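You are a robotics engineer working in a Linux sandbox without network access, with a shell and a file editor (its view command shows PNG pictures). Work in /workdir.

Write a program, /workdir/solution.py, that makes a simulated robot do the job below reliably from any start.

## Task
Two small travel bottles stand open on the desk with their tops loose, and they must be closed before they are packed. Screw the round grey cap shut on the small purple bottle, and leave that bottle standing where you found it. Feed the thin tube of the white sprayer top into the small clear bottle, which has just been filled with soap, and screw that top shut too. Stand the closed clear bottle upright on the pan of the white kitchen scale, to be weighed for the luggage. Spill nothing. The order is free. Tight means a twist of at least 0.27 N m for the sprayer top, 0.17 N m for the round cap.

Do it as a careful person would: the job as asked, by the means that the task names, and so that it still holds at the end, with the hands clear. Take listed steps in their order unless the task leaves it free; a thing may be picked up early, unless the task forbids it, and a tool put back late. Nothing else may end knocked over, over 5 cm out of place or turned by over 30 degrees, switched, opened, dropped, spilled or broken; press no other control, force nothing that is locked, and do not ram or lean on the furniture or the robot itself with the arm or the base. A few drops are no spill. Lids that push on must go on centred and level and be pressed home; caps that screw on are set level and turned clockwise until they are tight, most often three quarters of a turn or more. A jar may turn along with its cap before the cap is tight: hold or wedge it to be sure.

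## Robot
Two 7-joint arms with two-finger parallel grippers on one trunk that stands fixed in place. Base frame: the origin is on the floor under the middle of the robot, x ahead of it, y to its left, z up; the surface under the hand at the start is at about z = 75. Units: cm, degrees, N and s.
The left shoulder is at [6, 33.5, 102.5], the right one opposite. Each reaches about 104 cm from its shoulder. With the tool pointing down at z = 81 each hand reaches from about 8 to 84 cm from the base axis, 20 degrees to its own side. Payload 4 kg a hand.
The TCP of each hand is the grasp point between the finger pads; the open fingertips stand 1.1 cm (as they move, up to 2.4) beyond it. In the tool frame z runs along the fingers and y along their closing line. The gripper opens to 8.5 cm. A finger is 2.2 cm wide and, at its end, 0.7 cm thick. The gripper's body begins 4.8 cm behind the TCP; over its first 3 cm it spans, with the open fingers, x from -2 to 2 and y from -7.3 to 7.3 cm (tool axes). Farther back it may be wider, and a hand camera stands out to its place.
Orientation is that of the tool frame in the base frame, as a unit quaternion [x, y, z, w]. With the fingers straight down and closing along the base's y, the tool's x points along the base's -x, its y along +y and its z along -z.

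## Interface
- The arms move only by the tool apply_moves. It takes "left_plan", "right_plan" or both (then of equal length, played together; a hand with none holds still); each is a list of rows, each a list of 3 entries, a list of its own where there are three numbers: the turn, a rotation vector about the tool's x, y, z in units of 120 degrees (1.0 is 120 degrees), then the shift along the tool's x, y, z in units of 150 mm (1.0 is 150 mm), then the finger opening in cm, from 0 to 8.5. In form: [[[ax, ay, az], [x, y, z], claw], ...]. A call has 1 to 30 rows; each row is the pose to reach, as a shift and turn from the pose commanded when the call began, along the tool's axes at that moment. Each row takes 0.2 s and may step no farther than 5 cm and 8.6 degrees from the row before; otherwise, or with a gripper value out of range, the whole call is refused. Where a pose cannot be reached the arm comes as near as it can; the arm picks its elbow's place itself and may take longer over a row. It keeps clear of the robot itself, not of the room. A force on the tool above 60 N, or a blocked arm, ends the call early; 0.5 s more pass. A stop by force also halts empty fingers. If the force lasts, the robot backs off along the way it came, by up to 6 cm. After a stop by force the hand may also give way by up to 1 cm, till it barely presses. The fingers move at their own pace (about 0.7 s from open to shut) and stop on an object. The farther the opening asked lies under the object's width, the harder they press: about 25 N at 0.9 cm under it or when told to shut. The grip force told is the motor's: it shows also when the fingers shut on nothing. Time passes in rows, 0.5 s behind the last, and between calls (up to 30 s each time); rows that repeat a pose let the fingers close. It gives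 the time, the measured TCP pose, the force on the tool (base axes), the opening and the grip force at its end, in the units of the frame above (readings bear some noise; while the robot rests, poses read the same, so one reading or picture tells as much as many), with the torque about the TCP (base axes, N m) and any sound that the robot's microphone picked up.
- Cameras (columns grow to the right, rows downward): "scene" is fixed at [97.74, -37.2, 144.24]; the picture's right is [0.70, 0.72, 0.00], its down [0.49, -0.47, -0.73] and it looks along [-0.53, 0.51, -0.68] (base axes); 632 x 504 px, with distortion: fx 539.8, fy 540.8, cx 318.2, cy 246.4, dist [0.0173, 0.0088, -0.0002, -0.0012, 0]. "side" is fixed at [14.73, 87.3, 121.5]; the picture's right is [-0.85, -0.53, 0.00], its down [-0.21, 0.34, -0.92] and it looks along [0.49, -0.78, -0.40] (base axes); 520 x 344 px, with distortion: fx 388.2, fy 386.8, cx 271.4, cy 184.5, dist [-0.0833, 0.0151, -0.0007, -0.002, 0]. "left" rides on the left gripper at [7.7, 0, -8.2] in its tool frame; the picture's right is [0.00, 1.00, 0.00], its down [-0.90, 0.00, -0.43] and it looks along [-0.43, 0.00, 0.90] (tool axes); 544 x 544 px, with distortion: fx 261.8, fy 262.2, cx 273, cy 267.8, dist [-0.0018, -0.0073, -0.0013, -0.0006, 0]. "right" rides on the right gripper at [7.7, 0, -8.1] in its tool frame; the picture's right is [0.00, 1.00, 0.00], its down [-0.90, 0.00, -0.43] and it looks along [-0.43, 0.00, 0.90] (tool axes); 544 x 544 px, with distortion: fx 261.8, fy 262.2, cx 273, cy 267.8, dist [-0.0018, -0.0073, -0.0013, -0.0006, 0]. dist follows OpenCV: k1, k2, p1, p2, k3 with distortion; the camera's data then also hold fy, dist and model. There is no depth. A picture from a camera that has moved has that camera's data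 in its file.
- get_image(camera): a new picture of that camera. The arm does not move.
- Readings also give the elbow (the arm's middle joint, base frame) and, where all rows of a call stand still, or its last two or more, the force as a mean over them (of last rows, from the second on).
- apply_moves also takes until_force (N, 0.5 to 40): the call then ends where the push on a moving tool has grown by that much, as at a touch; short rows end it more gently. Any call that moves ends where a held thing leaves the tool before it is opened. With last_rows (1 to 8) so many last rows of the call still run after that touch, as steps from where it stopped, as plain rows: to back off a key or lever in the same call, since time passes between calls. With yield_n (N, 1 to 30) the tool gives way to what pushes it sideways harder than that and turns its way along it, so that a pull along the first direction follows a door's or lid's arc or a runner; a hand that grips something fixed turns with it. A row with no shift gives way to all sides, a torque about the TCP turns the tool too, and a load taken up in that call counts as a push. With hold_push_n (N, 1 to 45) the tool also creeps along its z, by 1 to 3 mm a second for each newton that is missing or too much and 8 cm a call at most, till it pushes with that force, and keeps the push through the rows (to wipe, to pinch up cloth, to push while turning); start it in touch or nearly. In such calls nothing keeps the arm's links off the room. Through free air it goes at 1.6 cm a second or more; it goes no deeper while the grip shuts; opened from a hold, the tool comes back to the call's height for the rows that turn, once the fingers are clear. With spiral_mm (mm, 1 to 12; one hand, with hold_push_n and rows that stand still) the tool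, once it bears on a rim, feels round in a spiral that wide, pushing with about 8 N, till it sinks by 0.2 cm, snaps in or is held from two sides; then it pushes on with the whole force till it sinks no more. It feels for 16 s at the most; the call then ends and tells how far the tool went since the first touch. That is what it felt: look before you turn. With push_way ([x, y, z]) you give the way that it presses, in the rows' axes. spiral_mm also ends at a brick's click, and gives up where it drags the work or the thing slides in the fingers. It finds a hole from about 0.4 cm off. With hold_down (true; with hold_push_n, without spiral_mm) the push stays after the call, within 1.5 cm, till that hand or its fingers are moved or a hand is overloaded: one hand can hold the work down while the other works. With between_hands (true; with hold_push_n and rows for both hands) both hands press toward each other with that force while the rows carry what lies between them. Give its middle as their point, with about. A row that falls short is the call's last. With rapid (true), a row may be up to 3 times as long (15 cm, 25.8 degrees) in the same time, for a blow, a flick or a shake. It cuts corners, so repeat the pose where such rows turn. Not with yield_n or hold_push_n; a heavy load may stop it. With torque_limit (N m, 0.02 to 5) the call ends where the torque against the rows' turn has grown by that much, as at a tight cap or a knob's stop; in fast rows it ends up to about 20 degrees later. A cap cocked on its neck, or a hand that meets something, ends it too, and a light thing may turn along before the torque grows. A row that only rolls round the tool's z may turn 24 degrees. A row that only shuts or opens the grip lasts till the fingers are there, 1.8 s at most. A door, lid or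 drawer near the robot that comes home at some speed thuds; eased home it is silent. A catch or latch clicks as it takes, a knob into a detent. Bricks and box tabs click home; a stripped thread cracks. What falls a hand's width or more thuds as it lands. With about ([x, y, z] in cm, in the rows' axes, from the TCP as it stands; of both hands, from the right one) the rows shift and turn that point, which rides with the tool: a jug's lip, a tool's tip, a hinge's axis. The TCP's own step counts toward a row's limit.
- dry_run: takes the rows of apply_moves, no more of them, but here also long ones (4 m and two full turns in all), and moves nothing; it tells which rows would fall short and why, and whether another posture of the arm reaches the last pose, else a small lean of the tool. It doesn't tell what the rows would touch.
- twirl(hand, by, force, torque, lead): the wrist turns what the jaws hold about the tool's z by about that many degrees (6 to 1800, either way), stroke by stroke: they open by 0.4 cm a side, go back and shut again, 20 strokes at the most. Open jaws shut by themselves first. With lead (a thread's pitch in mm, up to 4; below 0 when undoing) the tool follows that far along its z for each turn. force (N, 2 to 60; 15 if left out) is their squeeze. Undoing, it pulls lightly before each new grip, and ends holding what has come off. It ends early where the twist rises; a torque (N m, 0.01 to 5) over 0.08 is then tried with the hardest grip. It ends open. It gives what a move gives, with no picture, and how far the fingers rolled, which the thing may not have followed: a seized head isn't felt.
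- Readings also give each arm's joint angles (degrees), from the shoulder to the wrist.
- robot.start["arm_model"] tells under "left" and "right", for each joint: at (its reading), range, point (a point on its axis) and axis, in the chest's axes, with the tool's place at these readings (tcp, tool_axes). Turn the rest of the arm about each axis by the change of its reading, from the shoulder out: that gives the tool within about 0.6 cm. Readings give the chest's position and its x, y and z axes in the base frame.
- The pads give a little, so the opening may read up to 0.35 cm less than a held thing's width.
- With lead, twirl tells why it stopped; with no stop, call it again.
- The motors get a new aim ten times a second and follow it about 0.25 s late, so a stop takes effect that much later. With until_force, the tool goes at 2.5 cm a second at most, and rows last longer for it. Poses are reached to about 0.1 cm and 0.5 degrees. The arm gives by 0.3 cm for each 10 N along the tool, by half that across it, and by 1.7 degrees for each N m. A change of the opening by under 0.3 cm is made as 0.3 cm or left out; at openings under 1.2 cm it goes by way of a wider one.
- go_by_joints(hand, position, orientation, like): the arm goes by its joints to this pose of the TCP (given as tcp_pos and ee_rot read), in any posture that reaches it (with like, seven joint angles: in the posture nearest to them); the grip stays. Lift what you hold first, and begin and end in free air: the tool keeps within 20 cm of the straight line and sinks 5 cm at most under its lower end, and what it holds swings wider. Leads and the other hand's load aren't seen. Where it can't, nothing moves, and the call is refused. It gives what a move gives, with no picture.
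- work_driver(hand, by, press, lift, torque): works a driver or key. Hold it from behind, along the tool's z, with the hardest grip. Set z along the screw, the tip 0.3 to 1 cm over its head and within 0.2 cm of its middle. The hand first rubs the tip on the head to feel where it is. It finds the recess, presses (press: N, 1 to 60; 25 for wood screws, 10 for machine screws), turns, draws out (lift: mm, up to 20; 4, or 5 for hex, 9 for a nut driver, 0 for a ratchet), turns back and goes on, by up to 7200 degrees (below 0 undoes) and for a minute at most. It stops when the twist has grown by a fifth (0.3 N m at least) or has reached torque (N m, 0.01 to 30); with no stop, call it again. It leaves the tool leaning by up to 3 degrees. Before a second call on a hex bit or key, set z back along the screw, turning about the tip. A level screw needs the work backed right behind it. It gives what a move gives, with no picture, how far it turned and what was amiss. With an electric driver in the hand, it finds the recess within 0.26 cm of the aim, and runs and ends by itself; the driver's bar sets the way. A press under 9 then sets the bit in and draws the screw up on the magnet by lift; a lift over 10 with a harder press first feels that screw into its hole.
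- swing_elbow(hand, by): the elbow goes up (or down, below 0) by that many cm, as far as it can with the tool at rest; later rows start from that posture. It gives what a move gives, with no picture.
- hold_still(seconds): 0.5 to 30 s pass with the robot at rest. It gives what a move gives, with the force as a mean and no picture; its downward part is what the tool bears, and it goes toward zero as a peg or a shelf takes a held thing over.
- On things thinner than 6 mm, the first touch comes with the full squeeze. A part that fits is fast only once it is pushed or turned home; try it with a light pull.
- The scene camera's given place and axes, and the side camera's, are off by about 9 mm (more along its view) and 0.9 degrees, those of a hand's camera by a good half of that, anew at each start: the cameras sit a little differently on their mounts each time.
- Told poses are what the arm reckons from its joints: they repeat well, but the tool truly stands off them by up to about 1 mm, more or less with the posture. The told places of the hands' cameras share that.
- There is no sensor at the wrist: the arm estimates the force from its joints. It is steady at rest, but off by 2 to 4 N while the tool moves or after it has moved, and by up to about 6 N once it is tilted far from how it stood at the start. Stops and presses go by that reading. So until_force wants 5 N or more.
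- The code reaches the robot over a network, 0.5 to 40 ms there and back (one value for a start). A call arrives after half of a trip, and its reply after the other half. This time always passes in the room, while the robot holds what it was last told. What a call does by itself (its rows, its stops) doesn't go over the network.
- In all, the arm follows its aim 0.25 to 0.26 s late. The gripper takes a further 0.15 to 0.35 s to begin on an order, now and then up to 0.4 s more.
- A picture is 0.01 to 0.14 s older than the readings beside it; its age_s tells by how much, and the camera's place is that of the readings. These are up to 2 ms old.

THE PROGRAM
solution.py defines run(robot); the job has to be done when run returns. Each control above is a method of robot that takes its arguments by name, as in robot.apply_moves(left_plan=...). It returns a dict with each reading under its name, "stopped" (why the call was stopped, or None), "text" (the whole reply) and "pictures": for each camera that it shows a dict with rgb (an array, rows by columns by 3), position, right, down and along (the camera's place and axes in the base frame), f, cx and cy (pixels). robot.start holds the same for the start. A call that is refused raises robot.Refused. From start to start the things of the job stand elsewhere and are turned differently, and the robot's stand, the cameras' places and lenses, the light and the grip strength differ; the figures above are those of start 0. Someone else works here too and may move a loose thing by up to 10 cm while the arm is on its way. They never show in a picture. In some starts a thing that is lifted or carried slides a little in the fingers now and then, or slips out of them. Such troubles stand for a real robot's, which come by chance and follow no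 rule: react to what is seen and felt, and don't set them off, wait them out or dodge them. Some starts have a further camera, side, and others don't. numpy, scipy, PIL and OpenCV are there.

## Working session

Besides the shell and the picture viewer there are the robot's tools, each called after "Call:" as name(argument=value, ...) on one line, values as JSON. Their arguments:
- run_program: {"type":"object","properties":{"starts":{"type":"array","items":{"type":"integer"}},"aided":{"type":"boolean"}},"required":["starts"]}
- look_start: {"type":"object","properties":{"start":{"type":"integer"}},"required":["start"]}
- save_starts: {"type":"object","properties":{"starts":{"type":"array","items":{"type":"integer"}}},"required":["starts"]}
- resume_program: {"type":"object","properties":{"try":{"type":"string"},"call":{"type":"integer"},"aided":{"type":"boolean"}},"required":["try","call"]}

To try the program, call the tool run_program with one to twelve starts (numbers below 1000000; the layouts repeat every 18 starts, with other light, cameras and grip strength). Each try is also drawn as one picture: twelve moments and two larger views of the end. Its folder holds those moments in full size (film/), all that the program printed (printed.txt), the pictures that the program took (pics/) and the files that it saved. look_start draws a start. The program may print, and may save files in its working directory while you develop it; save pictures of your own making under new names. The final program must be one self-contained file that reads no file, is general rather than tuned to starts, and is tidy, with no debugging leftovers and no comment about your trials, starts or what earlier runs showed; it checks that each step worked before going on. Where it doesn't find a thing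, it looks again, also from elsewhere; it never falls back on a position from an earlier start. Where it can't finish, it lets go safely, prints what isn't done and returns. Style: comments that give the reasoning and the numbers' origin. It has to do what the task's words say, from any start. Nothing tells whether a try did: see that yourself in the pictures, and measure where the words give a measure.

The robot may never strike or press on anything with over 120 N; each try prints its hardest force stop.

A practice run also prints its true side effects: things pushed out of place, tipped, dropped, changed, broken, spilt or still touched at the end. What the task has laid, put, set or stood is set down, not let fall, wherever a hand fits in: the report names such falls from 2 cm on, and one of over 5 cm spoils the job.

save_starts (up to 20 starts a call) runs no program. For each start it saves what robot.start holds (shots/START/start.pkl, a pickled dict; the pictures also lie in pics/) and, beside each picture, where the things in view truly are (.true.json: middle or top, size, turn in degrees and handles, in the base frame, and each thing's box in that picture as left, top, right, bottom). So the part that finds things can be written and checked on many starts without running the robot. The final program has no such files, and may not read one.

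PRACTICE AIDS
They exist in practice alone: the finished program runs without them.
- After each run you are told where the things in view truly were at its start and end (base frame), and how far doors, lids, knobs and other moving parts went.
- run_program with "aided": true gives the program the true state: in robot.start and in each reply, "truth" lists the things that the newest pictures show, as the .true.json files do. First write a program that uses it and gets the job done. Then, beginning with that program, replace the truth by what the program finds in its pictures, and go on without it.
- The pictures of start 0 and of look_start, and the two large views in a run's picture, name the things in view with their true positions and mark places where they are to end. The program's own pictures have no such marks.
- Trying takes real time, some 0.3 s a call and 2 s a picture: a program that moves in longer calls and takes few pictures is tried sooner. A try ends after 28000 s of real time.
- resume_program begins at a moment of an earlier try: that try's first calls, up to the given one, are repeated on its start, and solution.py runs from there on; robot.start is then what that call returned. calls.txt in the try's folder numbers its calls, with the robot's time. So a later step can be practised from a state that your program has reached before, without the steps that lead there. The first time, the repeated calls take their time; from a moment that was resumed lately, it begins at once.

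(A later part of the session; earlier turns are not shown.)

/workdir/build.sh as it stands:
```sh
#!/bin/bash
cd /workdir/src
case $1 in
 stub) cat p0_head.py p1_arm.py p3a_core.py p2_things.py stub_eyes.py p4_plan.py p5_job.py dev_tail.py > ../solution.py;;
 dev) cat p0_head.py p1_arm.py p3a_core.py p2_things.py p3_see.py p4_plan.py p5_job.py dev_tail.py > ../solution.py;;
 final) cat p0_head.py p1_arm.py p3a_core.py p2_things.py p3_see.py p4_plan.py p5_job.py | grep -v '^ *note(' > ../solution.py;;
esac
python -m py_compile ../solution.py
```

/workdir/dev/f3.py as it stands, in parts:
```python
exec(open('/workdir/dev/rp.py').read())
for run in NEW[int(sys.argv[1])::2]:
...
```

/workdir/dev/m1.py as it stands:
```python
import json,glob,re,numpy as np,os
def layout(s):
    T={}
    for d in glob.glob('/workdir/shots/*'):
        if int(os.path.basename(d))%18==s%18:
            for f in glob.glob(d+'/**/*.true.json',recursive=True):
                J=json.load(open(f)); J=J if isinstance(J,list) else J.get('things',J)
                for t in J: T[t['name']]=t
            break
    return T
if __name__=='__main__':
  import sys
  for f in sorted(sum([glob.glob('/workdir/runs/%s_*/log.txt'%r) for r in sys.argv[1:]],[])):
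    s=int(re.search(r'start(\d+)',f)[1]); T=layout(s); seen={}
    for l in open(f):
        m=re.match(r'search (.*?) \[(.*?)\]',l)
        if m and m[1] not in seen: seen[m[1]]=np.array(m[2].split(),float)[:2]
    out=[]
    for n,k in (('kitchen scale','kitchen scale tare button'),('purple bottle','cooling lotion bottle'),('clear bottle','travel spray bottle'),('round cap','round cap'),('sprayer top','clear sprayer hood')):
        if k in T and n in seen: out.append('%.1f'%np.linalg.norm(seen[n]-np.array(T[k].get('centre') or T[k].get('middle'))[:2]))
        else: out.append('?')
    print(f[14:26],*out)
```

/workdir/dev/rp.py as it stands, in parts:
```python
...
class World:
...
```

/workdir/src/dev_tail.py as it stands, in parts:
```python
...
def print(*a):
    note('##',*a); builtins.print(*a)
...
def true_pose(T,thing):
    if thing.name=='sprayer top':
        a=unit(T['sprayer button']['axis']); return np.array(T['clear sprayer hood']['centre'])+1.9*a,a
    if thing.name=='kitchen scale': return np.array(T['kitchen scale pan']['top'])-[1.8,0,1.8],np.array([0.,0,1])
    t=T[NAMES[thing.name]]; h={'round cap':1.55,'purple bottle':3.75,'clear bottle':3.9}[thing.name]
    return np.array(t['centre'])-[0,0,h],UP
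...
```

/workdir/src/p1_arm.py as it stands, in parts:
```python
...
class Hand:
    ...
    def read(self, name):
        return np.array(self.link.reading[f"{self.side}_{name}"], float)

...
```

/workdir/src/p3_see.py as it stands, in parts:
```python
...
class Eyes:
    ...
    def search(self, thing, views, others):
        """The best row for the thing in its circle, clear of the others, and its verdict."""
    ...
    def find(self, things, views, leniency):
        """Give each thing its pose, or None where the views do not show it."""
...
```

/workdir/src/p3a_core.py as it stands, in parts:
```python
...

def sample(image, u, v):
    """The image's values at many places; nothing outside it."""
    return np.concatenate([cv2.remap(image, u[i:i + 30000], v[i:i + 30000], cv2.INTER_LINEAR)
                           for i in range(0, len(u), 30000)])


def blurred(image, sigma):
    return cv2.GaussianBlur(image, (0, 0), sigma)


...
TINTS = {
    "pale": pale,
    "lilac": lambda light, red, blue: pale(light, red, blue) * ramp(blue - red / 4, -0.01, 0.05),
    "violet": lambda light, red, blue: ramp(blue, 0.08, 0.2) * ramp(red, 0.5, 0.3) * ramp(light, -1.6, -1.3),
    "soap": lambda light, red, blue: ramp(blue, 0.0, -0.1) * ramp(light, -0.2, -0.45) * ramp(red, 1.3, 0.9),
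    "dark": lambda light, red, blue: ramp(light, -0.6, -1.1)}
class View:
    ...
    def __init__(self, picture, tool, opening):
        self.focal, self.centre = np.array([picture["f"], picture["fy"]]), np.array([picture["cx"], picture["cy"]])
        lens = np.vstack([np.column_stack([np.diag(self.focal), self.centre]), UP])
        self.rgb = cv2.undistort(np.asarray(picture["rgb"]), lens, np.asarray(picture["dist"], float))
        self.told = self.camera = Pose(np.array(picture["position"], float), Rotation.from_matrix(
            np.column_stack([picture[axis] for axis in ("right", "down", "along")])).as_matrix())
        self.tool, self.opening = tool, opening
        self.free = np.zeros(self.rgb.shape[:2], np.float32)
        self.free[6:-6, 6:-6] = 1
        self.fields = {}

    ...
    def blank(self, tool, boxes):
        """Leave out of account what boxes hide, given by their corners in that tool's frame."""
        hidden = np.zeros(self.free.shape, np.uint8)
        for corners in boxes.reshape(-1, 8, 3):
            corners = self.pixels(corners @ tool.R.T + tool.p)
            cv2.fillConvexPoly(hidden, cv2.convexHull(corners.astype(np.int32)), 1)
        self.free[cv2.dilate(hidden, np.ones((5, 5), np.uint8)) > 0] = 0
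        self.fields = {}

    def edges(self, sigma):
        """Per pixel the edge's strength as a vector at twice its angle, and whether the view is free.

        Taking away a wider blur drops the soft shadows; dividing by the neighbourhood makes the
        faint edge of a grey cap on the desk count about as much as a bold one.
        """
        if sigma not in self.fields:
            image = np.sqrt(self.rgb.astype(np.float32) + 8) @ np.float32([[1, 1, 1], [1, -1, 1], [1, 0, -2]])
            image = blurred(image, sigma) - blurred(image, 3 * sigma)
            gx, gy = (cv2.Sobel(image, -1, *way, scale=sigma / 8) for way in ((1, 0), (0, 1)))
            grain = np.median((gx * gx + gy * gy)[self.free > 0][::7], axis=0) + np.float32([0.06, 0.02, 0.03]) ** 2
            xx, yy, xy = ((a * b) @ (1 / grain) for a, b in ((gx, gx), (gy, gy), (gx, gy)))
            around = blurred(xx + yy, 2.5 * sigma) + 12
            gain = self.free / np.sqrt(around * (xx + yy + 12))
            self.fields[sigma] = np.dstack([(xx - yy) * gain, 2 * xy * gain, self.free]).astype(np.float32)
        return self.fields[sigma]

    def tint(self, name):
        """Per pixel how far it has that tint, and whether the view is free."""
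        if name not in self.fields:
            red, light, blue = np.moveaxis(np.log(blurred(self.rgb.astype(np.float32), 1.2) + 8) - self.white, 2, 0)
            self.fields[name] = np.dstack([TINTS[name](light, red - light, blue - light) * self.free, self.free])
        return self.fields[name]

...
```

```bash
cd /workdir; ls -d runs/028*; for d in runs/028*; do echo $d $(ls $d | tr '\n' ' '); done; free -g; df -h /workdir /tmp | cat; du -sh runs; ps aux --sort=-rss | head -5 | cut -c1-150; grep -H "^##\|END\|REFUSED" runs/028*/log.txt | cut -c1-150
```

```text
runs/028_start51
runs/028_start52
runs/028_start53
runs/028_start57
runs/028_start58
runs/028_start61
runs/028_start62
runs/028_start63
runs/028_start65
runs/028_start66
runs/028_start67
runs/028_start68
runs/028_start51 log.txt pics printed.txt solution.py
runs/028_start52 log.txt pics printed.txt solution.py
runs/028_start53 log.txt pics printed.txt solution.py
runs/028_start57 log.txt pics printed.txt solution.py
runs/028_start58 log.txt pics printed.txt solution.py
runs/028_start61 calls.txt film film.png log.txt meta.pkl pics printed.txt solution.py
runs/028_start62 calls.txt film film.png log.txt meta.pkl pics printed.txt solution.py
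runs/028_start63 log.txt pics printed.txt solution.py
runs/028_start65 calls.txt film film.png log.txt meta.pkl pics printed.txt solution.py
runs/028_start66 calls.txt film film.png log.txt meta.pkl pics printed.txt solution.py
runs/028_start67 calls.txt film film.png log.txt meta.pkl pics printed.txt solution.py
runs/028_start68 log.txt pics printed.txt solution.py
               total        used        free      shared  buff/cache   available
Mem:               3           0           3           0           0           3
Swap:              0           0           0
Filesystem      Size  Used Avail Use% Mounted on
/dev/vda        252G  3.5G   78G   5% /
/dev/vda        252G  3.5G   78G   5% /
1.9G	runs
USER       PID %CPU %MEM    VSZ   RSS TTY      STAT START   TIME COMMAND
root         1  0.3  0.3  66208 13968 ?        S<Ll Dec26   1:19 /process_api --firecracker-init --addr 0.0.0.0:2024 --max-ws-buffer-size 32768 --bloc
agent    22871  0.0  0.1   7112  4200 ?        R    04:45   0:00 ps aux --sort=-rss
agent    22873  0.0  0.0   7696  3356 ?        S    04:45   0:00 cut -c1-150
runs/028_start61/log.txt:END real 1278 cpu 74
runs/028_start62/log.txt:END real 1235 cpu 73
runs/028_start65/log.txt:END real 1240 cpu 72
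runs/028_start66/log.txt:REFUSED it found no way there; nothing moved [ 74. -18. 102.] [ 14.  28.  -1.  95.  42.  12. -61.]
runs/028_start66/log.txt:REFUSED it found no way there; nothing moved [ 78. -28. 115.] [  8.  22.  -2.  89.  59.  17. -63.]
runs/028_start66/log.txt:END real 1263 cpu 72
runs/028_start67/log.txt:END real 1310 cpu 75
```

```bash
cd /workdir; for s in 51 52 53 57 58 63 68; do echo "== $s $(ls runs/028_start$s/pics | wc -l) pics, $(stat -c %y runs/028_start$s/log.txt | cut -c12-19), first $(stat -c %y runs/028_start$s/solution.py | cut -c12-19)"; tail -2 runs/028_start$s/log.txt | cut -c1-140; cat runs/028_start$s/printed.txt | tail -3; done; dmesg 2>/dev/null | tail -5; ps aux | grep -c python
```

```text
== 51 32 pics, 04:24:35, first 04:23:46
29 t52 go r n0 p[56.2  6.  92.3] q[ 39  47   0  57   4  71 -40] o8.51/0 F[-1  0  0]  
31 t54 go r n0 p[39.2  6.  92.2] q[ 52  32   0  88   5  58 -54] o8.51/0 F[ 2  0 -1]  
== 52 32 pics, 04:34:49, first 04:23:18
search sprayer top [67.54 -5.67 55.75] [0.97 0.94 0.94] err [-0.03 -0.12] 0
search round cap [ 51.93 -12.12   0.  ] [1.4  1.39 1.39] err [-0.07 -0.12]
== 53 32 pics, 04:34:22, first 04:22:53
search sprayer top [67.5  -5.51 56.32] [0.84 0.82 0.57] err [-0.06  0.03] 1
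search round cap [ 51.97 -11.97   0.  ] [1.18 1.18 1.18] err [-0.03  0.03]
== 57 32 pics, 04:24:35, first 04:23:46
29 t51 go r n0 p[56.2  6.  92.2] q[ 39  47   0  57   3  71 -40] o8.51/0 F[-1 -1 -1]  
31 t54 go r n0 p[39.3  6.  92.2] q[ 52  32   0  87   5  58 -54] o8.51/0 F[-1  2  0]  
== 58 32 pics, 04:24:32, first 04:23:42
29 t56 go r n0 p[56.2  6.  92.2] q[ 39  47   0  57   4  72 -40] o8.51/0 F[2 1 1]  
31 t58 go r n0 p[39.2  6.  92.3] q[ 52  32   0  88   5  58 -55] o8.51/0 F[3 0 0]  
== 63 32 pics, 04:26:02, first 04:22:53
search clear bottle [90.39  1.95  0.  ] [1.03 1.03 1.03] err [-0.01  0.25]
search sprayer top [72.45 -5.62 57.  ] [0.88 0.88 0.65] err [-0.12 -0.08] 1
== 68 32 pics, 04:24:34, first 04:23:44
29 t52 go r n0 p[56.2  6.  92.2] q[ 39  47   0  57   3  71 -40] o8.53/0 F[ 3  0 -1]  
31 t54 go r n0 p[39.2  6.  92.2] q[ 52  32   0  88   5  58 -54] o8.53/0 F[2 0 0]  
2
```

```bash
cd /workdir; cat dev/f3.py; cat > dev/f4.py <<'E'
exec(open('/workdir/dev/rp.py').read())
import resource,sys,re
from m1 import layout
def rss(): return resource.getrusage(resource.RUSAGE_SELF).ru_maxrss//1024
cv2.setNumThreads(1)
for run in sys.argv[1:]:
    out=[]
    def note(*a): out.append('%s %s'%(a[1][:6],a[3][:1]))
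    w=World(run,lambda m:'survey' in m['tag'] and m['i']<12); r0=rss(); t=time.process_time()
    T=layout(int(re.search(r'start(\d+)',run)[1]))
    w.eyes.find(w.things,w.views,1.0)
    e=[]
    for th in w.things:
        try: e.append(None if th.pose is None else round(float(np.linalg.norm((th.place-true_pose(T,th)[0])[:2])),2))
        except KeyError: e.append('?')
    print(run,r0,rss(),'MB %.0fs'%(time.process_time()-t),*out,e,flush=True)
E
python dev/f4.py 025_start50 025_start35
```

```text
exec(open('/workdir/dev/rp.py').read())
for run in NEW[int(sys.argv[1])::2]:
    w=World(run,lambda m:m['i']<12); v=w.views[-1]; t0=time.process_time(); o=[]
    def note(_,n,row,ver,e):
        t=w.by[n]; d=row-w.true_row(v,t); o.append('%s %.2f/%d %s'%(n[:3],np.linalg.norm(d[:2]),wrap(d[2]),ver[:2]))
    w.eyes.find(w.things,w.views,1.0)
    print(run[-2:],'%.0fs'%(time.process_time()-t0),' | '.join(o),[t.name for t in w.things if t.pose is None],flush=True)
025_start50 119 440 MB 28s kitche [1.25] purple [1.22] clear  [0.94] spraye [0.65] round  [1.33] [0.04, 0.1, 0.14, None, 0.24]
025_start35 463 463 MB 30s kitche [1.24] purple [1.25] clear  [0.92] spraye [0.92] round  [1.44] [0.04, 0.09, 0.12, 0.06, 0.08]
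```

```bash
cd /workdir; cat > /tmp/e3.py <<'E'
import sys; sys.path.insert(0,'/workdir/dev'); from ed import *
cut('p3a_core.py','def sample(','def blurred(','''def packed(*layers):
    """Layers of values between -2.5 and 2.5 as one image of bytes; a survey keeps over a hundred."""
    return np.clip(np.dstack(layers) * 50 + 128.5, 0, 255).astype(np.uint8)


def sample(image, u, v):
    """A packed image's values at many places; 0 outside it."""
    values = [cv2.remap(image, u[i:i + 30000], v[i:i + 30000], cv2.INTER_LINEAR, borderValue=(128,) * 3)
              for i in range(0, len(u), 30000)]
    return (np.concatenate(values) - np.float32(128)) / 50


''')
sub('p3a_core.py',
('np.dstack([(xx - yy) * gain, 2 * xy * gain, self.free]).astype(np.float32)','packed((xx - yy) * gain, 2 * xy * gain, self.free)'),
('np.dstack([TINTS[name](light, red - light, blue - light) * self.free, self.free])','packed(TINTS[name](light, red - light, blue - light) * self.free, self.free)'),
('''np.zeros(self.rgb.shape[:2], np.float32)
        self.free[6:-6, 6:-6] = 1''','''np.zeros(self.rgb.shape[:2], bool)
        self.free[6:-6, 6:-6] = True'''),
('np.ones((5, 5), np.uint8)) > 0] = 0','np.ones((5, 5), np.uint8)) > 0] = False'),
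('[self.free > 0][::7]','[self.free][::7]'))
E
python /tmp/e3.py; python dev/f4.py 025_start50 025_start35 028_start61
```

```text
025_start50 109 224 MB 28s kitche [1.25] purple [1.23] clear  [0.93] spraye [0.65] round  [1.35] [0.04, 0.1, 0.14, None, 0.26]
025_start35 224 231 MB 27s kitche [1.24] purple [1.25] clear  [0.92] spraye [0.92] round  [1.44] [0.04, 0.09, 0.12, 0.05, 0.07]
028_start61 267 267 MB 27s kitche [1.28] purple [1.27] clear  [0.86] spraye [0.9] round  [1.27] [0.14, 0.02, 0.08, 0.07, 0.25]
```

```bash
cd /workdir; ./build.sh dev; rm -rf runs/028_start{51,52,53,57,58,63,68} runs/013* runs/00[2-9]* runs/01[0-2]*; grep -h "^stroke" runs/028*/log.txt | awk '{printf "%s%s ",$2,($4=="True"?"*":"")}'; grep -h "^confirm" runs/028*/log.txt | awk '{a[$2]=a[$2]" "$4} END{for(k in a)print k,a[k]}'; grep -h WATCH runs/028*/log.txt | grep -v hood
```

```text
80.0 160.0 240.0 320.0 351.0* 353.0* 80.0 160.0 240.0 320.0 400.0 480.0 531.0* 533.0* 545.0* 80.0 160.0 240.0 320.0 351.0* 353.0* 80.0 160.0 240.0 320.0 400.0 480.0 527.0* 529.0* 531.0* 80.0 160.0 240.0 320.0 351.0* 352.0* 80.0 160.0 240.0 320.0 400.0 480.0 521.0* 523.0* 525.0* 80.0 160.0 240.0 320.0 400.0 431.0* 433.0* 80.0 160.0 240.0 320.0 400.0 480.0 560.0 562.0* 583.0* 585.0* 80.0 160.0 240.0 320.0 351.0* 353.0* 80.0 160.0 240.0 320.0 400.0 480.0 560.0 562.0* 583.0* 584.0* sprayer  0.77 0.94 0.97 0.92 1.02 0.96 0.94 0.96 1.00 0.63 0.63 0.67 0.57 0.79 1.05 1.00 0.77 0.94 1.02
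round  1.09 1.09 1.24 1.01 1.41 1.46 1.00 1.24 1.08 0.84 0.98 0.97 1.22 0.86 1.00
purple  1.11 1.09 0.92 0.71 1.08 0.98 0.83 0.77 1.05 1.03 1.00 0.73 1.18 1.16 0.95 0.67 1.20 1.22 1.05 0.80
clear  0.85 0.76 0.81 0.79 0.67 0.58 0.72 0.56 0.53 0.30 0.56 0.45 0.90 0.78 0.87 0.90 0.63 0.68 0.76 0.67 0.76 0.77 0.82 0.82 0.81 0.73 0.69 0.74 0.76 0.70 1.01 0.96 0.86 0.78 0.62 0.67 0.73 0.62 0.44 0.86 0.85 0.82 0.83 0.67 0.68 0.78 0.78 0.80
kitchen  1.03 1.12 1.04 1.26 1.17 1.27
   WATCH travel spray bottle in left [ 0.72 -0.08  0.57] -> [ 0.09 -0.03  0.52] tilt 3 yaw -89.0
```

Call:
run_program(starts=[51,52,53,57,58,59,63,68], aided=true)

```text
start 51: the program ran to its end; ended at 437 s after 182 calls; force stops 0; side effects: none; picture: runs/029_start51/film.png
truly, at the start (base frame, cm): cooling lotion bottle middle [66.6, 2.3, 78.7], turned -90.0 degrees; travel spray bottle middle [86.6, -11.3, 78.9], turned -173.0 degrees; kitchen scale pan top [64.8, 13.7, 76.8], turned -90.0 degrees; kitchen scale tare button middle [54.4, 8.2, 76.9], slid to -0.0 (shut 0.0, open 0.2); kitchen scale middle [63.0, 13.7, 75.9], turned -90.0 degrees; round cap middle [57.0, -12.0, 76.5], turned -90.0 degrees; sprayer top middle [74.1, -3.3, 76.6], turned -24.0 degrees; sprayer button middle [71.5, -7.2, 76.1], slid to -0.0 (shut 0.0, open 0.4); clear sprayer hood middle [71.5, -7.1, 76.1], turned -24.0 degrees
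truly, at the end (base frame, cm): cooling lotion bottle middle [66.3, 2.2, 78.7], turned -98.0 degrees; travel spray bottle middle [64.9, 13.7, 80.7], turned 165.0 degrees; kitchen scale pan top [64.8, 13.7, 76.8], turned -90.0 degrees; kitchen scale tare button middle [54.4, 8.2, 76.9], slid to -0.0 (shut 0.0, open 0.2); clear sprayer hood middle [64.9, 13.7, 86.1], turned -78.0 degrees; sprayer button middle [64.9, 13.7, 86.3], slid to -0.0 (shut 0.0, open 0.4); sprayer top middle [64.9, 13.7, 81.6], turned -78.0 degrees; kitchen scale middle [63.0, 13.7, 75.9], turned -90.0 degrees; round cap middle [66.3, 2.2, 82.9], turned 43.0 degrees; right desk drawer middle [64.0, -5.3, 64.9], slid to 0.0 (shut 0.0, open 35.0); crumpled tissue middle [87.2, 26.9, 75.7], its own corners [[80.5, 28.2, 76.0], [85.8, 20.4, 75.8], [93.8, 24.9, 75.6], [90.3, 33.6, 75.5]], 74% lying open
truly, parts that move: kitchen scale tare button slides from 0 (shut) to 2 (open) mm: -0 at the start, -0 to -0 on the way, -0 at the end; sprayer button slides from 0 (shut) to 4 (open) mm: -0 at the start, -0 to -0 on the way, -0 at the end; right desk drawer slides from 0 (shut) to 350 (open) mm: 0 at the start, 0 to 0 on the way, 0 at the end; left desk drawer slides from 0 (shut) to 350 (open) mm: 0 at the start, 0 to 0 on the way, 0 at the end; laptop lid turns from 0 (shut) to 135 (open) degrees: -0 at the start, -0 to -0 on the way, -0 at the end; hand soap pump slides from 0 (shut) to 13 (open) mm: -0 at the start, -0 to -0 on the way, -0 at the end

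start 52: the program ran to its end; ended at 436 s after 176 calls; force stops 0; side effects: none; picture: runs/029_start52/film.png
truly, at the start (base frame, cm): cooling lotion bottle middle [41.9, 24.3, 78.7], turned 98.0 degrees; travel spray bottle middle [70.1, 7.5, 78.9], turned -62.0 degrees; kitchen scale pan top [59.8, 39.2, 76.8], turned -90.0 degrees; round cap middle [52.0, -12.0, 76.5], turned -90.0 degrees; kitchen scale tare button middle [49.4, 33.7, 76.9], slid to -0.0 (shut 0.0, open 0.2); clear sprayer hood middle [66.5, -7.1, 76.1], turned -24.0 degrees; sprayer button middle [66.5, -7.2, 76.1], slid to -0.0 (shut 0.0, open 0.4); sprayer top middle [69.1, -3.3, 76.6], turned -24.0 degrees; kitchen scale middle [58.0, 39.2, 75.9], turned -90.0 degrees
truly, at the end (base frame, cm): cooling lotion bottle middle [41.9, 24.2, 78.7], turned 89.0 degrees; travel spray bottle middle [59.8, 38.8, 80.7], turned 2.0 degrees; kitchen scale pan top [59.8, 39.2, 76.8], turned -90.0 degrees; clear sprayer hood middle [59.8, 38.8, 86.1], turned 42.0 degrees; sprayer button middle [59.8, 38.8, 86.3], slid to -0.0 (shut 0.0, open 0.4); sprayer top middle [59.8, 38.8, 81.6], turned 42.0 degrees; kitchen scale tare button middle [49.4, 33.7, 76.9], slid to -0.0 (shut 0.0, open 0.2); kitchen scale middle [58.0, 39.2, 75.9], turned -90.0 degrees; round cap middle [41.9, 24.2, 82.9], turned 71.0 degrees; tissue middle [80.8, 47.9, 75.4], its own corners [[76.0, 57.9, 75.0], [72.9, 39.3, 75.4], [78.8, 46.2, 76.1], [89.7, 55.4, 75.1]], 85% lying open; crumpled tissue middle [82.2, 26.9, 75.7], its own corners [[75.5, 28.2, 76.0], [80.8, 20.4, 75.8], [88.8, 24.9, 75.6], [85.3, 33.6, 75.5]], 74% lying open; pocket tissue pack middle [76.8, 65.2, 76.1], turned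 10.0 degrees; hair tie middle [88.5, 36.5, 75.2]
truly, parts that move: kitchen scale tare button slides from 0 (shut) to 2 (open) mm: -0 at the start, -0 to -0 on the way, -0 at the end; sprayer button slides from 0 (shut) to 4 (open) mm: -0 at the start, -0 to -0 on the way, -0 at the end; right desk drawer slides from 0 (shut) to 350 (open) mm: 0 at the start, 0 to 0 on the way, 0 at the end; laptop lid turns from 0 (shut) to 135 (open) degrees: -0 at the start, -0 to -0 on the way, -0 at the end; hand soap pump slides from 0 (shut) to 13 (open) mm: -0 at the start, -0 to -0 on the way, -0 at the end; left desk drawer slides from 0 (shut) to 350 (open) mm: 0 at the start, 0 to 0 on the way, 0 at the end

start 53: the program ran to its end; ended at 485 s after 216 calls; force stops 0; side effects: none; picture: runs/029_start53/film.png
truly, at the start (base frame, cm): cooling lotion bottle middle [42.8, 19.9, 78.7], turned 51.0 degrees; travel spray bottle middle [74.6, -5.6, 78.9], turned -100.0 degrees; kitchen scale pan top [59.8, 30.3, 76.8], turned -90.0 degrees; kitchen scale tare button middle [49.4, 24.8, 76.9], slid to -0.0 (shut 0.0, open 0.2); kitchen scale middle [58.0, 30.3, 75.9], turned -90.0 degrees; round cap middle [52.0, -12.0, 76.5], turned -90.0 degrees; crumpled tissue middle [82.2, 26.9, 75.7], its own corners [[75.5, 28.2, 76.0], [80.8, 20.5, 75.8], [88.8, 24.9, 75.6], [85.3, 33.6, 75.5]], 74% lying open; clear sprayer hood middle [66.5, -7.1, 76.1], turned -24.0 degrees; sprayer button middle [66.5, -7.2, 76.1], slid to -0.0 (shut 0.0, open 0.4); sprayer top middle [69.1, -3.3, 76.6], turned -24.0 degrees; tissue middle [80.8, 48.0, 75.4], its own corners [[76.0, 57.9, 75.0], [72.9, 39.3, 75.4], [78.8, 46.2, 76.1], [89.7, 55.4, 75.1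]], 85% lying open
truly, at the end (base frame, cm): cooling lotion bottle middle [42.6, 19.8, 78.7], turned 40.0 degrees; travel spray bottle middle [59.6, 30.6, 80.7], turned -59.0 degrees; kitchen scale pan top [59.8, 30.3, 76.8], turned -90.0 degrees; clear sprayer hood middle [59.6, 30.6, 86.1], turned 28.0 degrees; sprayer button middle [59.6, 30.6, 86.3], slid to -0.0 (shut 0.0, open 0.4); sprayer top middle [59.6, 30.6, 81.6], turned 28.0 degrees; kitchen scale tare button middle [49.4, 24.8, 76.9], slid to -0.0 (shut 0.0, open 0.2); round cap middle [42.6, 19.8, 82.9], turned 71.0 degrees; kitchen scale middle [58.0, 30.3, 75.9], turned -90.0 degrees; crumpled tissue middle [82.2, 26.9, 75.7], its own corners [[75.5, 28.2, 76.0], [80.8, 20.5, 75.8], [88.8, 24.9, 75.6], [85.3, 33.6, 75.5]], 74% lying open; tissue middle [80.8, 48.0, 75.4], its own corners [[76.0, 57.9, 75.0], [72.9, 39.3, 75.4], [78.8, 46.2, 76.1], [89.7, 55.4, 75.1]], 85% lying open; left desk drawer middle [59.0, 59.6, 64.9], slid to 0.0 (shut 0.0, open 35.0); hair tie middle [88.5, 36.5, 75.2]; hair tie crimp middle [88.3, 38.0, 75.2], turned 135.0 degrees
truly, parts that move: kitchen scale tare button slides from 0 (shut) to 2 (open) mm: -0 at the start, -0 to -0 on the way, -0 at the end; sprayer button slides from 0 (shut) to 4 (open) mm: -0 at the start, -0 to -0 on the way, -0 at the end; right desk drawer slides from 0 (shut) to 350 (open) mm: 0 at the start, 0 to 0 on the way, 0 at the end; left desk drawer slides from 0 (shut) to 350 (open) mm: 0 at the start, 0 to 0 on the way, 0 at the end; laptop lid turns from 0 (shut) to 135 (open) degrees: -0 at the start, -0 to -0 on the way, -0 at the end; hand soap pump slides from 0 (shut) to 13 (open) mm: -0 at the start, -0 to -0 on the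 way, -0 at the end
Trouble in standing the clear bottle on the scale: the clear bottle is not where it was

start 57: the program ran to its end; ended at 491 s after 215 calls; force stops 0; side effects: none; picture: runs/029_start57/film.png
truly, at the start (base frame, cm): cooling lotion bottle middle [44.5, -7.9, 78.7], turned -68.0 degrees; travel spray bottle middle [81.2, 1.4, 78.9], turned 166.0 degrees; kitchen scale pan top [59.8, 5.3, 76.8], turned -90.0 degrees; round cap middle [52.0, -17.0, 76.5], turned -90.0 degrees; kitchen scale tare button middle [49.4, -0.2, 76.9], slid to -0.0 (shut 0.0, open 0.2); kitchen scale middle [58.0, 5.3, 75.9], turned -90.0 degrees; clear sprayer hood middle [66.5, -12.1, 76.1], turned -24.0 degrees; sprayer button middle [66.5, -12.2, 76.1], slid to -0.0 (shut 0.0, open 0.4); sprayer top middle [69.1, -8.3, 76.6], turned -24.0 degrees
truly, at the end (base frame, cm): cooling lotion bottle middle [44.6, -8.0, 78.7], turned -70.0 degrees; travel spray bottle middle [59.9, 5.1, 80.7], turned -158.0 degrees; kitchen scale pan top [59.8, 5.3, 76.8], turned -90.0 degrees; round cap middle [44.6, -8.0, 82.9], turned -101.0 degrees; kitchen scale tare button middle [49.4, -0.2, 76.9], slid to -0.0 (shut 0.0, open 0.2); clear sprayer hood middle [59.9, 5.1, 86.1], turned 5.0 degrees; sprayer button middle [59.9, 5.1, 86.3], slid to -0.0 (shut 0.0, open 0.4); sprayer top middle [59.9, 5.1, 81.6], turned 5.0 degrees; kitchen scale middle [58.0, 5.3, 75.9], turned -90.0 degrees; right desk drawer middle [59.0, -10.3, 64.9], slid to 0.0 (shut 0.0, open 35.0); crumpled tissue middle [82.2, 21.9, 75.7], its own corners [[75.5, 23.2, 76.0], [80.8, 15.4, 75.8], [88.8, 19.9, 75.6], [85.3, 28.6, 75.5]], 74% lying open
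truly, parts that move: kitchen scale tare button slides from 0 (shut) to 2 (open) mm: -0 at the start, -0 to -0 on the way, -0 at the end; sprayer button slides from 0 (shut) to 4 (open) mm: -0 at the start, -0 to -0 on the way, -0 at the end; right desk drawer slides from 0 (shut) to 350 (open) mm: 0 at the start, 0 to 0 on the way, 0 at the end; left desk drawer slides from 0 (shut) to 350 (open) mm: 0 at the start, 0 to 0 on the way, 0 at the end; laptop lid turns from 0 (shut) to 135 (open) degrees: -0 at the start, -0 to -0 on the way, -0 at the end; hand soap pump slides from 0 (shut) to 13 (open) mm: -0 at the start, -0 to -0 on the way, -0 at the end
Trouble in closing the clear bottle: the left hand fell short of its goal

start 58: the program ran to its end; ended at 427 s after 181 calls; force stops 0; side effects: none; picture: runs/029_start58/film.png
truly, at the start (base frame, cm): cooling lotion bottle middle [36.9, -27.7, 78.7], turned 77.0 degrees; travel spray bottle middle [70.2, -5.6, 78.9], turned 4.0 degrees; kitchen scale pan top [54.8, 1.5, 76.8], turned -90.0 degrees; kitchen scale middle [53.0, 1.5, 75.9], turned -90.0 degrees; kitchen scale tare button middle [44.4, -4.0, 76.9], slid to -0.0 (shut 0.0, open 0.2); round cap middle [47.0, -17.0, 76.5], turned -90.0 degrees; sprayer top middle [64.1, -8.3, 76.6], turned -24.0 degrees; sprayer button middle [61.5, -12.2, 76.1], slid to -0.0 (shut 0.0, open 0.4); clear sprayer hood middle [61.5, -12.1, 76.1], turned -24.0 degrees; crumpled tissue middle [77.2, 21.9, 75.7], its own corners [[70.5, 23.2, 76.0], [75.8, 15.5, 75.8], [83.8, 19.9, 75.6], [80.3, 28.6, 75.5]], 74% lying open; hand soap pump middle [87.6, -28.6, 93.7], slid to -0.0 (shut 0.0, open 1.3); hand soap bottle collar middle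 [88.4, -29.3, 83.6], turned -132.0 degrees; right desk drawer middle [54.0, -10.3, 64.9], slid to 0.0 (shut 0.0, open 35.0); hand soap bottle middle [88.4, -29.3, 82.8], turned -132.0 degrees; leather pouch middle [90.3, -0.2, 78.9]
truly, at the end (base frame, cm): cooling lotion bottle middle [36.8, -27.5, 78.7], turned 65.0 degrees; travel spray bottle middle [54.7, 1.6, 80.7], turned 55.0 degrees; kitchen scale pan top [54.8, 1.5, 76.8], turned -90.0 degrees; kitchen scale tare button middle [44.4, -4.0, 76.9], slid to -0.0 (shut 0.0, open 0.2); clear sprayer hood middle [54.7, 1.6, 86.1], turned 8.0 degrees; sprayer button middle [54.7, 1.6, 86.3], slid to -0.0 (shut 0.0, open 0.4); sprayer top middle [54.7, 1.6, 81.6], turned 8.0 degrees; kitchen scale middle [53.0, 1.5, 75.9], turned -90.0 degrees; round cap middle [36.8, -27.5, 82.9], turned -172.0 degrees; right desk drawer middle [54.0, -10.3, 64.9], slid to 0.0 (shut 0.0, open 35.0)
truly, parts that move: kitchen scale tare button slides from 0 (shut) to 2 (open) mm: -0 at the start, -0 to -0 on the way, -0 at the end; sprayer button slides from 0 (shut) to 4 (open) mm: -0 at the start, -0 to -0 on the way, -0 at the end; hand soap pump slides from 0 (shut) to 13 (open) mm: -0 at the start, -0 to -0 on the way, -0 at the end; right desk drawer slides from 0 (shut) to 350 (open) mm: 0 at the start, 0 to 0 on the way, 0 at the end; laptop lid turns from 0 (shut) to 135 (open) degrees: -0 at the start, -0 to -0 on the way, -0 at the end

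start 59: the program ran to its end; ended at 436 s after 187 calls; force stops 0; side effects: none; picture: runs/029_start59/film.png
truly, at the start (base frame, cm): cooling lotion bottle middle [44.5, -17.6, 78.7], turned 137.0 degrees; travel spray bottle middle [77.5, -29.3, 78.9], turned 139.0 degrees; kitchen scale pan top [59.8, 5.1, 76.8], turned -90.0 degrees; kitchen scale tare button middle [49.4, -0.4, 76.9], slid to -0.0 (shut 0.0, open 0.2); kitchen scale middle [58.0, 5.1, 75.9], turned -90.0 degrees; sprayer top middle [69.1, -8.3, 76.6], turned -24.0 degrees; round cap middle [52.0, -17.0, 76.5], turned -90.0 degrees; sprayer button middle [66.5, -12.2, 76.1], slid to -0.0 (shut 0.0, open 0.4); clear sprayer hood middle [66.5, -12.1, 76.1], turned -24.0 degrees; right desk drawer middle [59.0, -10.3, 64.9], slid to 0.0 (shut 0.0, open 35.0)
truly, at the end (base frame, cm): cooling lotion bottle middle [44.6, -17.4, 78.7], turned 131.0 degrees; travel spray bottle middle [60.0, 4.9, 80.7], turned 88.0 degrees; kitchen scale pan top [59.8, 5.1, 76.8], turned -90.0 degrees; kitchen scale tare button middle [49.4, -0.4, 76.9], slid to -0.0 (shut 0.0, open 0.2); clear sprayer hood middle [60.0, 4.9, 86.1], turned -68.0 degrees; sprayer button middle [60.0, 4.9, 86.3], slid to -0.0 (shut 0.0, open 0.4); sprayer top middle [60.0, 4.9, 81.6], turned -68.0 degrees; kitchen scale middle [58.0, 5.1, 75.9], turned -90.0 degrees; round cap middle [44.6, -17.4, 82.9], turned -105.0 degrees; crumpled tissue middle [82.2, 21.9, 75.7], its own corners [[75.5, 23.2, 76.0], [80.8, 15.4, 75.8], [88.8, 19.9, 75.6], [85.3, 28.6, 75.5]], 74% lying open
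truly, parts that move: kitchen scale tare button slides from 0 (shut) to 2 (open) mm: -0 at the start, -0 to -0 on the way, -0 at the end; sprayer button slides from 0 (shut) to 4 (open) mm: -0 at the start, -0 to -0 on the way, -0 at the end; right desk drawer slides from 0 (shut) to 350 (open) mm: 0 at the start, 0 to 0 on the way, 0 at the end; laptop lid turns from 0 (shut) to 135 (open) degrees: -0 at the start, -0 to -0 on the way, -0 at the end; hand soap pump slides from 0 (shut) to 13 (open) mm: -0 at the start, -0 to -0 on the way, -0 at the end

start 63: the program ran to its end; ended at 491 s after 221 calls; force stops 0; side effects: none; picture: runs/029_start63/film.png
truly, at the start (base frame, cm): cooling lotion bottle middle [62.5, 6.3, 78.7], turned 104.0 degrees; travel spray bottle middle [90.4, 1.7, 78.9], turned 91.0 degrees; kitchen scale pan top [55.0, 24.0, 76.8], turned -90.0 degrees; kitchen scale tare button middle [44.6, 18.5, 76.9], slid to -0.0 (shut 0.0, open 0.2); kitchen scale middle [53.2, 24.0, 75.9], turned -90.0 degrees; round cap middle [57.0, -12.0, 76.5], turned -90.0 degrees
truly, at the end (base frame, cm): cooling lotion bottle middle [62.5, 6.3, 78.7], turned 106.0 degrees; travel spray bottle middle [54.6, 23.8, 80.7], turned 143.0 degrees; kitchen scale pan top [55.0, 24.0, 76.8], turned -90.0 degrees; clear sprayer hood middle [54.6, 23.8, 86.1], turned -29.0 degrees; sprayer button middle [54.6, 23.8, 86.3], slid to -0.0 (shut 0.0, open 0.4); sprayer top middle [54.6, 23.8, 81.6], turned -29.0 degrees; kitchen scale tare button middle [44.6, 18.5, 76.9], slid to -0.0 (shut 0.0, open 0.2); kitchen scale middle [53.2, 24.0, 75.9], turned -90.0 degrees; round cap middle [62.5, 6.3, 82.9], turned -138.0 degrees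; left desk drawer middle [64.0, 59.6, 64.9], slid to 0.0 (shut 0.0, open 35.0); right desk drawer middle [64.0, -5.3, 64.9], slid to 0.0 (shut 0.0, open 35.0)
truly, parts that move: kitchen scale tare button slides from 0 (shut) to 2 (open) mm: -0 at the start, -0 to -0 on the way, -0 at the end; sprayer button slides from 0 (shut) to 4 (open) mm: -0 at the start, -0 to -0 on the way, -0 at the end; right desk drawer slides from 0 (shut) to 350 (open) mm: 0 at the start, 0 to 0 on the way, 0 at the end; left desk drawer slides from 0 (shut) to 350 (open) mm: 0 at the start, 0 to 0 on the way, 0 at the end; hand soap pump slides from 0 (shut) to 13 (open) mm: -0 at the start, -0 to -0 on the way, -0 at the end; laptop lid turns from 0 (shut) to 135 (open) degrees: -0 at the start, -0 to -0 on the way, -0 at the end
Trouble in standing the clear bottle on the scale: the clear bottle is not where it was

start 68: the program ran to its end; ended at 491 s after 211 calls; force stops 0; side effects: none; picture: runs/029_start68/film.png
truly, at the start (base frame, cm): cooling lotion bottle middle [62.7, -18.2, 78.7], turned -78.0 degrees; travel spray bottle middle [74.6, -29.0, 78.9], turned -109.0 degrees; kitchen scale pan top [59.8, 10.1, 76.8], turned -90.0 degrees; kitchen scale tare button middle [49.4, 4.6, 76.9], slid to -0.0 (shut 0.0, open 0.2); kitchen scale middle [58.0, 10.1, 75.9], turned -90.0 degrees; round cap middle [52.0, -17.0, 76.5], turned -90.0 degrees; sprayer top middle [63.7, -20.6, 76.5], turned -67.0 degrees; sprayer button middle [68.1, -19.0, 76.1], slid to -0.0 (shut 0.0, open 0.4); clear sprayer hood middle [68.0, -19.0, 76.1], turned -67.0 degrees; right desk drawer middle [59.0, -10.3, 64.9], slid to 0.0 (shut 0.0, open 35.0)
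truly, at the end (base frame, cm): cooling lotion bottle middle [62.6, -18.2, 78.7], turned -77.0 degrees; travel spray bottle middle [59.9, 10.2, 80.7], turned -74.0 degrees; kitchen scale pan top [59.8, 10.1, 76.8], turned -90.0 degrees; kitchen scale tare button middle [49.4, 4.6, 76.9], slid to -0.0 (shut 0.0, open 0.2); clear sprayer hood middle [59.9, 10.2, 86.1], turned -14.0 degrees; sprayer button middle [59.9, 10.2, 86.3], slid to -0.0 (shut 0.0, open 0.4); sprayer top middle [59.9, 10.2, 81.6], turned -14.0 degrees; kitchen scale middle [58.0, 10.1, 75.9], turned -90.0 degrees; round cap middle [62.6, -18.2, 82.9], turned 24.0 degrees; right desk drawer middle [59.0, -10.3, 64.9], slid to 0.0 (shut 0.0, open 35.0); left desk drawer middle [59.0, 54.6, 64.9], slid to 0.0 (shut 0.0, open 35.0); pocket tissue pack middle [76.8, 60.2, 76.1], turned 10.0 degrees; tissue middle [80.8, 42.9, 75.4], its own corners [[76.0, 52.9, 75.0], [72.9, 34.3, 75.4], [78.8, 41.2, 76.1], [89.7, 50.4, 75.1]], 85% lying open; crumpled tissue middle [82.2, 21.9, 75.7], its own corners [[75.5, 23.2, 76.0], [80.8, 15.4, 75.8], [88.8, 19.9, 75.6], [85.3, 28.6, 75.5]], 74% lying open
truly, parts that move: kitchen scale tare button slides from 0 (shut) to 2 (open) mm: -0 at the start, -0 to -0 on the way, -0 at the end; sprayer button slides from 0 (shut) to 4 (open) mm: -0 at the start, -0 to -0 on the way, -0 at the end; right desk drawer slides from 0 (shut) to 350 (open) mm: 0 at the start, 0 to 0 on the way, 0 at the end; left desk drawer slides from 0 (shut) to 350 (open) mm: 0 at the start, 0 to 0 on the way, 0 at the end; laptop lid turns from 0 (shut) to 135 (open) degrees: -0 at the start, -0 to -0 on the way, -0 at the end; hand soap pump slides from 0 (shut) to 13 (open) mm: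 -0 at the start, -0 to -0 on the way, -0 at the end; lamp neck turns from -25 (shut) to 20 (open) degrees: 0 at the start, 0 to 0 on the way, 0 at the end
```

```bash
cd /workdir; for s in 53 63; do grep -B6 -A3 "^##" runs/029_start$s/log.txt | cut -c1-150; echo; done; grep -B22 -A8 "^##" runs/029_start57/log.txt | cut -c1-200; grep -h "REFUSED" runs/029*/log.txt | cut -c1-140;  grep -H WATCH runs/029*/log.txt | grep -v hood
```

```text
confirm clear bottle 0.60 [-0.04 -0.06  0.  ] err [ 0.11 -0.17]
179 t430 go l n0 p[ 70.6   5.9 113. ] q[ 29  23  -2 103 -51 -24   9] o6.64/0 F[ 0 -1 -1]  
180 t433 go l n0 p[ 65.4  11.7 100.5] q[ 17  23   0 102 -27  13   4] o6.64/0 F[-1  0  0]  
181 t435 go l n0 p[51.3 30.5 92.2] q[  4  24   1 102   0  50  -3] o6.64/0 F[ 0 -1  1]  
confirm kitchen scale 1.15 [-0.05 -0.06 -0.68] err [-0.08  0.06]
confirm clear bottle 0.40 [-0.22  0.2   0.  ] err [-0.11  0.03]
## Trouble in standing the clear bottle on the scale: the clear bottle is not where it was
183 t437 ap l n1 p[51.3 30.5 92.2] q[  4  24   1 102   0  50  -3] o8.53/0 F[ 0 -1  1]  
184 t438 go l n0 p[39.2 26.  92.2] q[ 12  11  -1 121   2  44 -14] o8.53/0 F[ 0  0 -1]  
186 t440 go l n0 p[52.5 26.1 90.9] q[ 11  21   1 113   5  30 -14] o8.53/0 F[-1  0 -1]  

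confirm clear bottle 0.68 [-0.05 -0.13  0.  ] err [0.23 0.17]
186 t441 go l n0 p[ 59.5  -2.6 108.6] q[ 39  19  -3 114 -45 -25  -3] o6.63/0 F[-2 -1  3]  
187 t443 go l n0 p[55.7  4.5 98.1] q[ 26  19  -1 111 -22  11  -8] o6.63/0 F[-2 -2  0]  
188 t446 go l n0 p[46.4 24.1 92.2] q[ 13  19   0 108   1  48 -14] o6.63/0 F[-1  0  1]  
confirm kitchen scale 1.29 [ 0.11  0.08 -0.43] err [-0.01  0.14]
confirm clear bottle 0.35 [ 0.3  -0.22  0.  ] err [ 0.54 -0.05]
## Trouble in standing the clear bottle on the scale: the clear bottle is not where it was
190 t447 ap l n1 p[46.4 24.1 92.2] q[ 13  19   0 108   2  48 -14] o8.53/0 F[-1  0  1]  
191 t449 go l n0 p[39.3 26.  92.2] q[ 12  11   0 121   2  44 -14] o8.53/0 F[ 0 -1  1]  
193 t450 go l n0 p[52.4 26.  90.8] q[ 11  21   0 113   7  30 -16] o8.53/0 F[-1 -1  1]  

77 t198 ap l n5 p[ 40.3 -11.7  90.2] q[  77   66   -4   59 -121 -100   45] o6.66/0 F[-1  1 -1]  
confirm purple bottle 0.82 [0.33 0.01 0.  ] err [ 0.22 -0.03]
79 t201 ap l n1 p[ 40.3 -11.7  90.2] q[  77   66   -4   59 -121 -100   45] o6.66/0 F[ 0  2 -1]  
80 t203 go l n0 p[60.4 -9.8 98.1] q[  57   51   -3   62 -121  -71   74] o6.66/0 F[1 1 0]  
81 t205 go l n0 p[76.9  0.  90. ] q[  40   56    1   65 -119  -44   85] o6.66/0 F[1 2 0]  
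confirm clear bottle 0.89 [0.15 0.02 0.  ] err [ 0.28 -0.2 ]
83 t206 ap l n3 p[77.7  0.1 84.7] q[  40   61    3   65 -115  -40   79] o6.66/0 F[ 1 -1  1]  
confirm clear bottle 0.86 [-0.02 -0.    0.  ] err [ 0.26 -0.2 ]
85 t208 ap l n3 p[80.7  1.  79.6] q[  38   68    4   59 -116  -38   80] o6.66/0 F[-1  1 -1]  
confirm clear bottle 0.89 [ 0.01 -0.    0.  ] err [ 0.26 -0.21]
87 t209 ap l n1 p[80.7  1.  79.6] q[  38   68    4   58 -116  -38   80] o2.82/32 F[ 1  2 -1]  
stood 0.57 err [ 0.15 -0.02]
89 t211 ap l n4 p[80.7  1.1 82.4] q[  37   66    2   59 -116  -40   82] o2.82/30 F[ 0  1 -2]  
90 t213 ap l n7 p[71.1  1.6 82.5] q[  47   57   10   81 -109  -35   62] o2.82/31 F[ 1  1 -2]  
91 t216 ap l n15 p[ 55.3 -16.2  82.4] q[  65   62    2   68 -120  -58   63] o2.82/30 F[0 1 0]  
carried 0.58 [-0.06 -0.    0.3 ] [-0.02 -0.01  1.  ]
93 t217 ap l n1 p[ 55.4 -16.2  82.5] q[  64   61    0   67 -121  -58   65] o2.82/31 F[ 1  0 -1]  
94 t221 ap l n17 p[ 55.4 -16.1  79.5] q[  65   64    3   67 -120  -56   61] o2.82/31 F[0 1 6]  
95 t222 ap l n3 p[ 55.4 -16.2  79.5] q[  65   64    2   67 -120  -56   62] o2.82/30 F[-2  2 10]  
floor -0.2886453564850342
96 t224 ap l n1 p[ 55.4 -16.2  79.5] q[  65   64    2   67 -120  -56   62] o6.59/0 F[ 0  0 -1]  
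97 t225 ap l n4 p[ 52.5 -16.9  89.1] q[  66   55   -1   68 -122  -64   68] o6.59/0 F[2 1 0]  
## Trouble in closing the clear bottle: the left hand fell short of its goal
98 t226 ap l n1 p[ 52.5 -16.9  89.2] q[  66   55   -1   68 -122  -64   68] o8.48/0 F[1 1 0]  
99 t229 go l n0 p[ 67.1 -16.3  98.8] q[ 34  43 -19  85 -72 -25  30] o8.48/0 F[0 1 0]  
100 t233 go l n0 p[55.5 -6.1 99.8] q[ -1  32 -40 102 -26  11  -2] o8.48/0 F[0 0 0]  
101 t236 go l n0 p[39.2 26.  92.2] q[-34  19 -58 120  25  48 -39] o8.48/0 F[2 0 0]  
103 t238 go l n0 p[44.8 25.  90.3] q[-11  20 -28 116  15  38 -27] o8.48/0 F[0 1 2]  
104 t240 go l n0 p[52.5 26.  90.9] q[ 10  20   0 113   7  29 -16] o8.48/0 F[ 1  0 -1]  
106 t242 go l n0 p[69.4 24.  90.9] q[  9  40  -1  78   5  45 -13] o8.48/0 F[1 1 0]  
108 t244 go l n0 p[69.4 -6.1 90.8] q[ 36  58   0  41  11  68 -39] o8.48/0 F[0 1 0]  
REFUSED it found no way there; nothing moved [ 73. -45. 114.] [ -8.  18.  -1.  98.  63.   7. -58.]
REFUSED it found no way there; nothing moved [ 75. -11. 121.] [ 12.  19.  -7.  91.  53.   2. -42.]
REFUSED it found no way there; nothing moved [ 73. -37. 108.] [ -1.  20.   5. 105.  46.  -5. -35.]
REFUSED it found no way there; nothing moved [ 84. -11. 107.] [  2.  42. -10.  67. -43.  26. -44.]
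REFUSED it found no way there; nothing moved [ 81. -56. 132.] [-22.  25.  -1.  64. -32.  21. -23.]
REFUSED it found no way there; nothing moved [ 51. -11.  96.] [  32.   30.    0.  110. -105.   27.  -51.]
REFUSED it found no way there; nothing moved [ 51. -11.  96.] [  32.   30.    0.  110. -105.   27.  -51.]
runs/029_start68/log.txt:   WATCH travel spray bottle in right [-0.05  0.14  1.18] -> [-0.26  0.06  0.84] tilt 4 yaw -63.0
```

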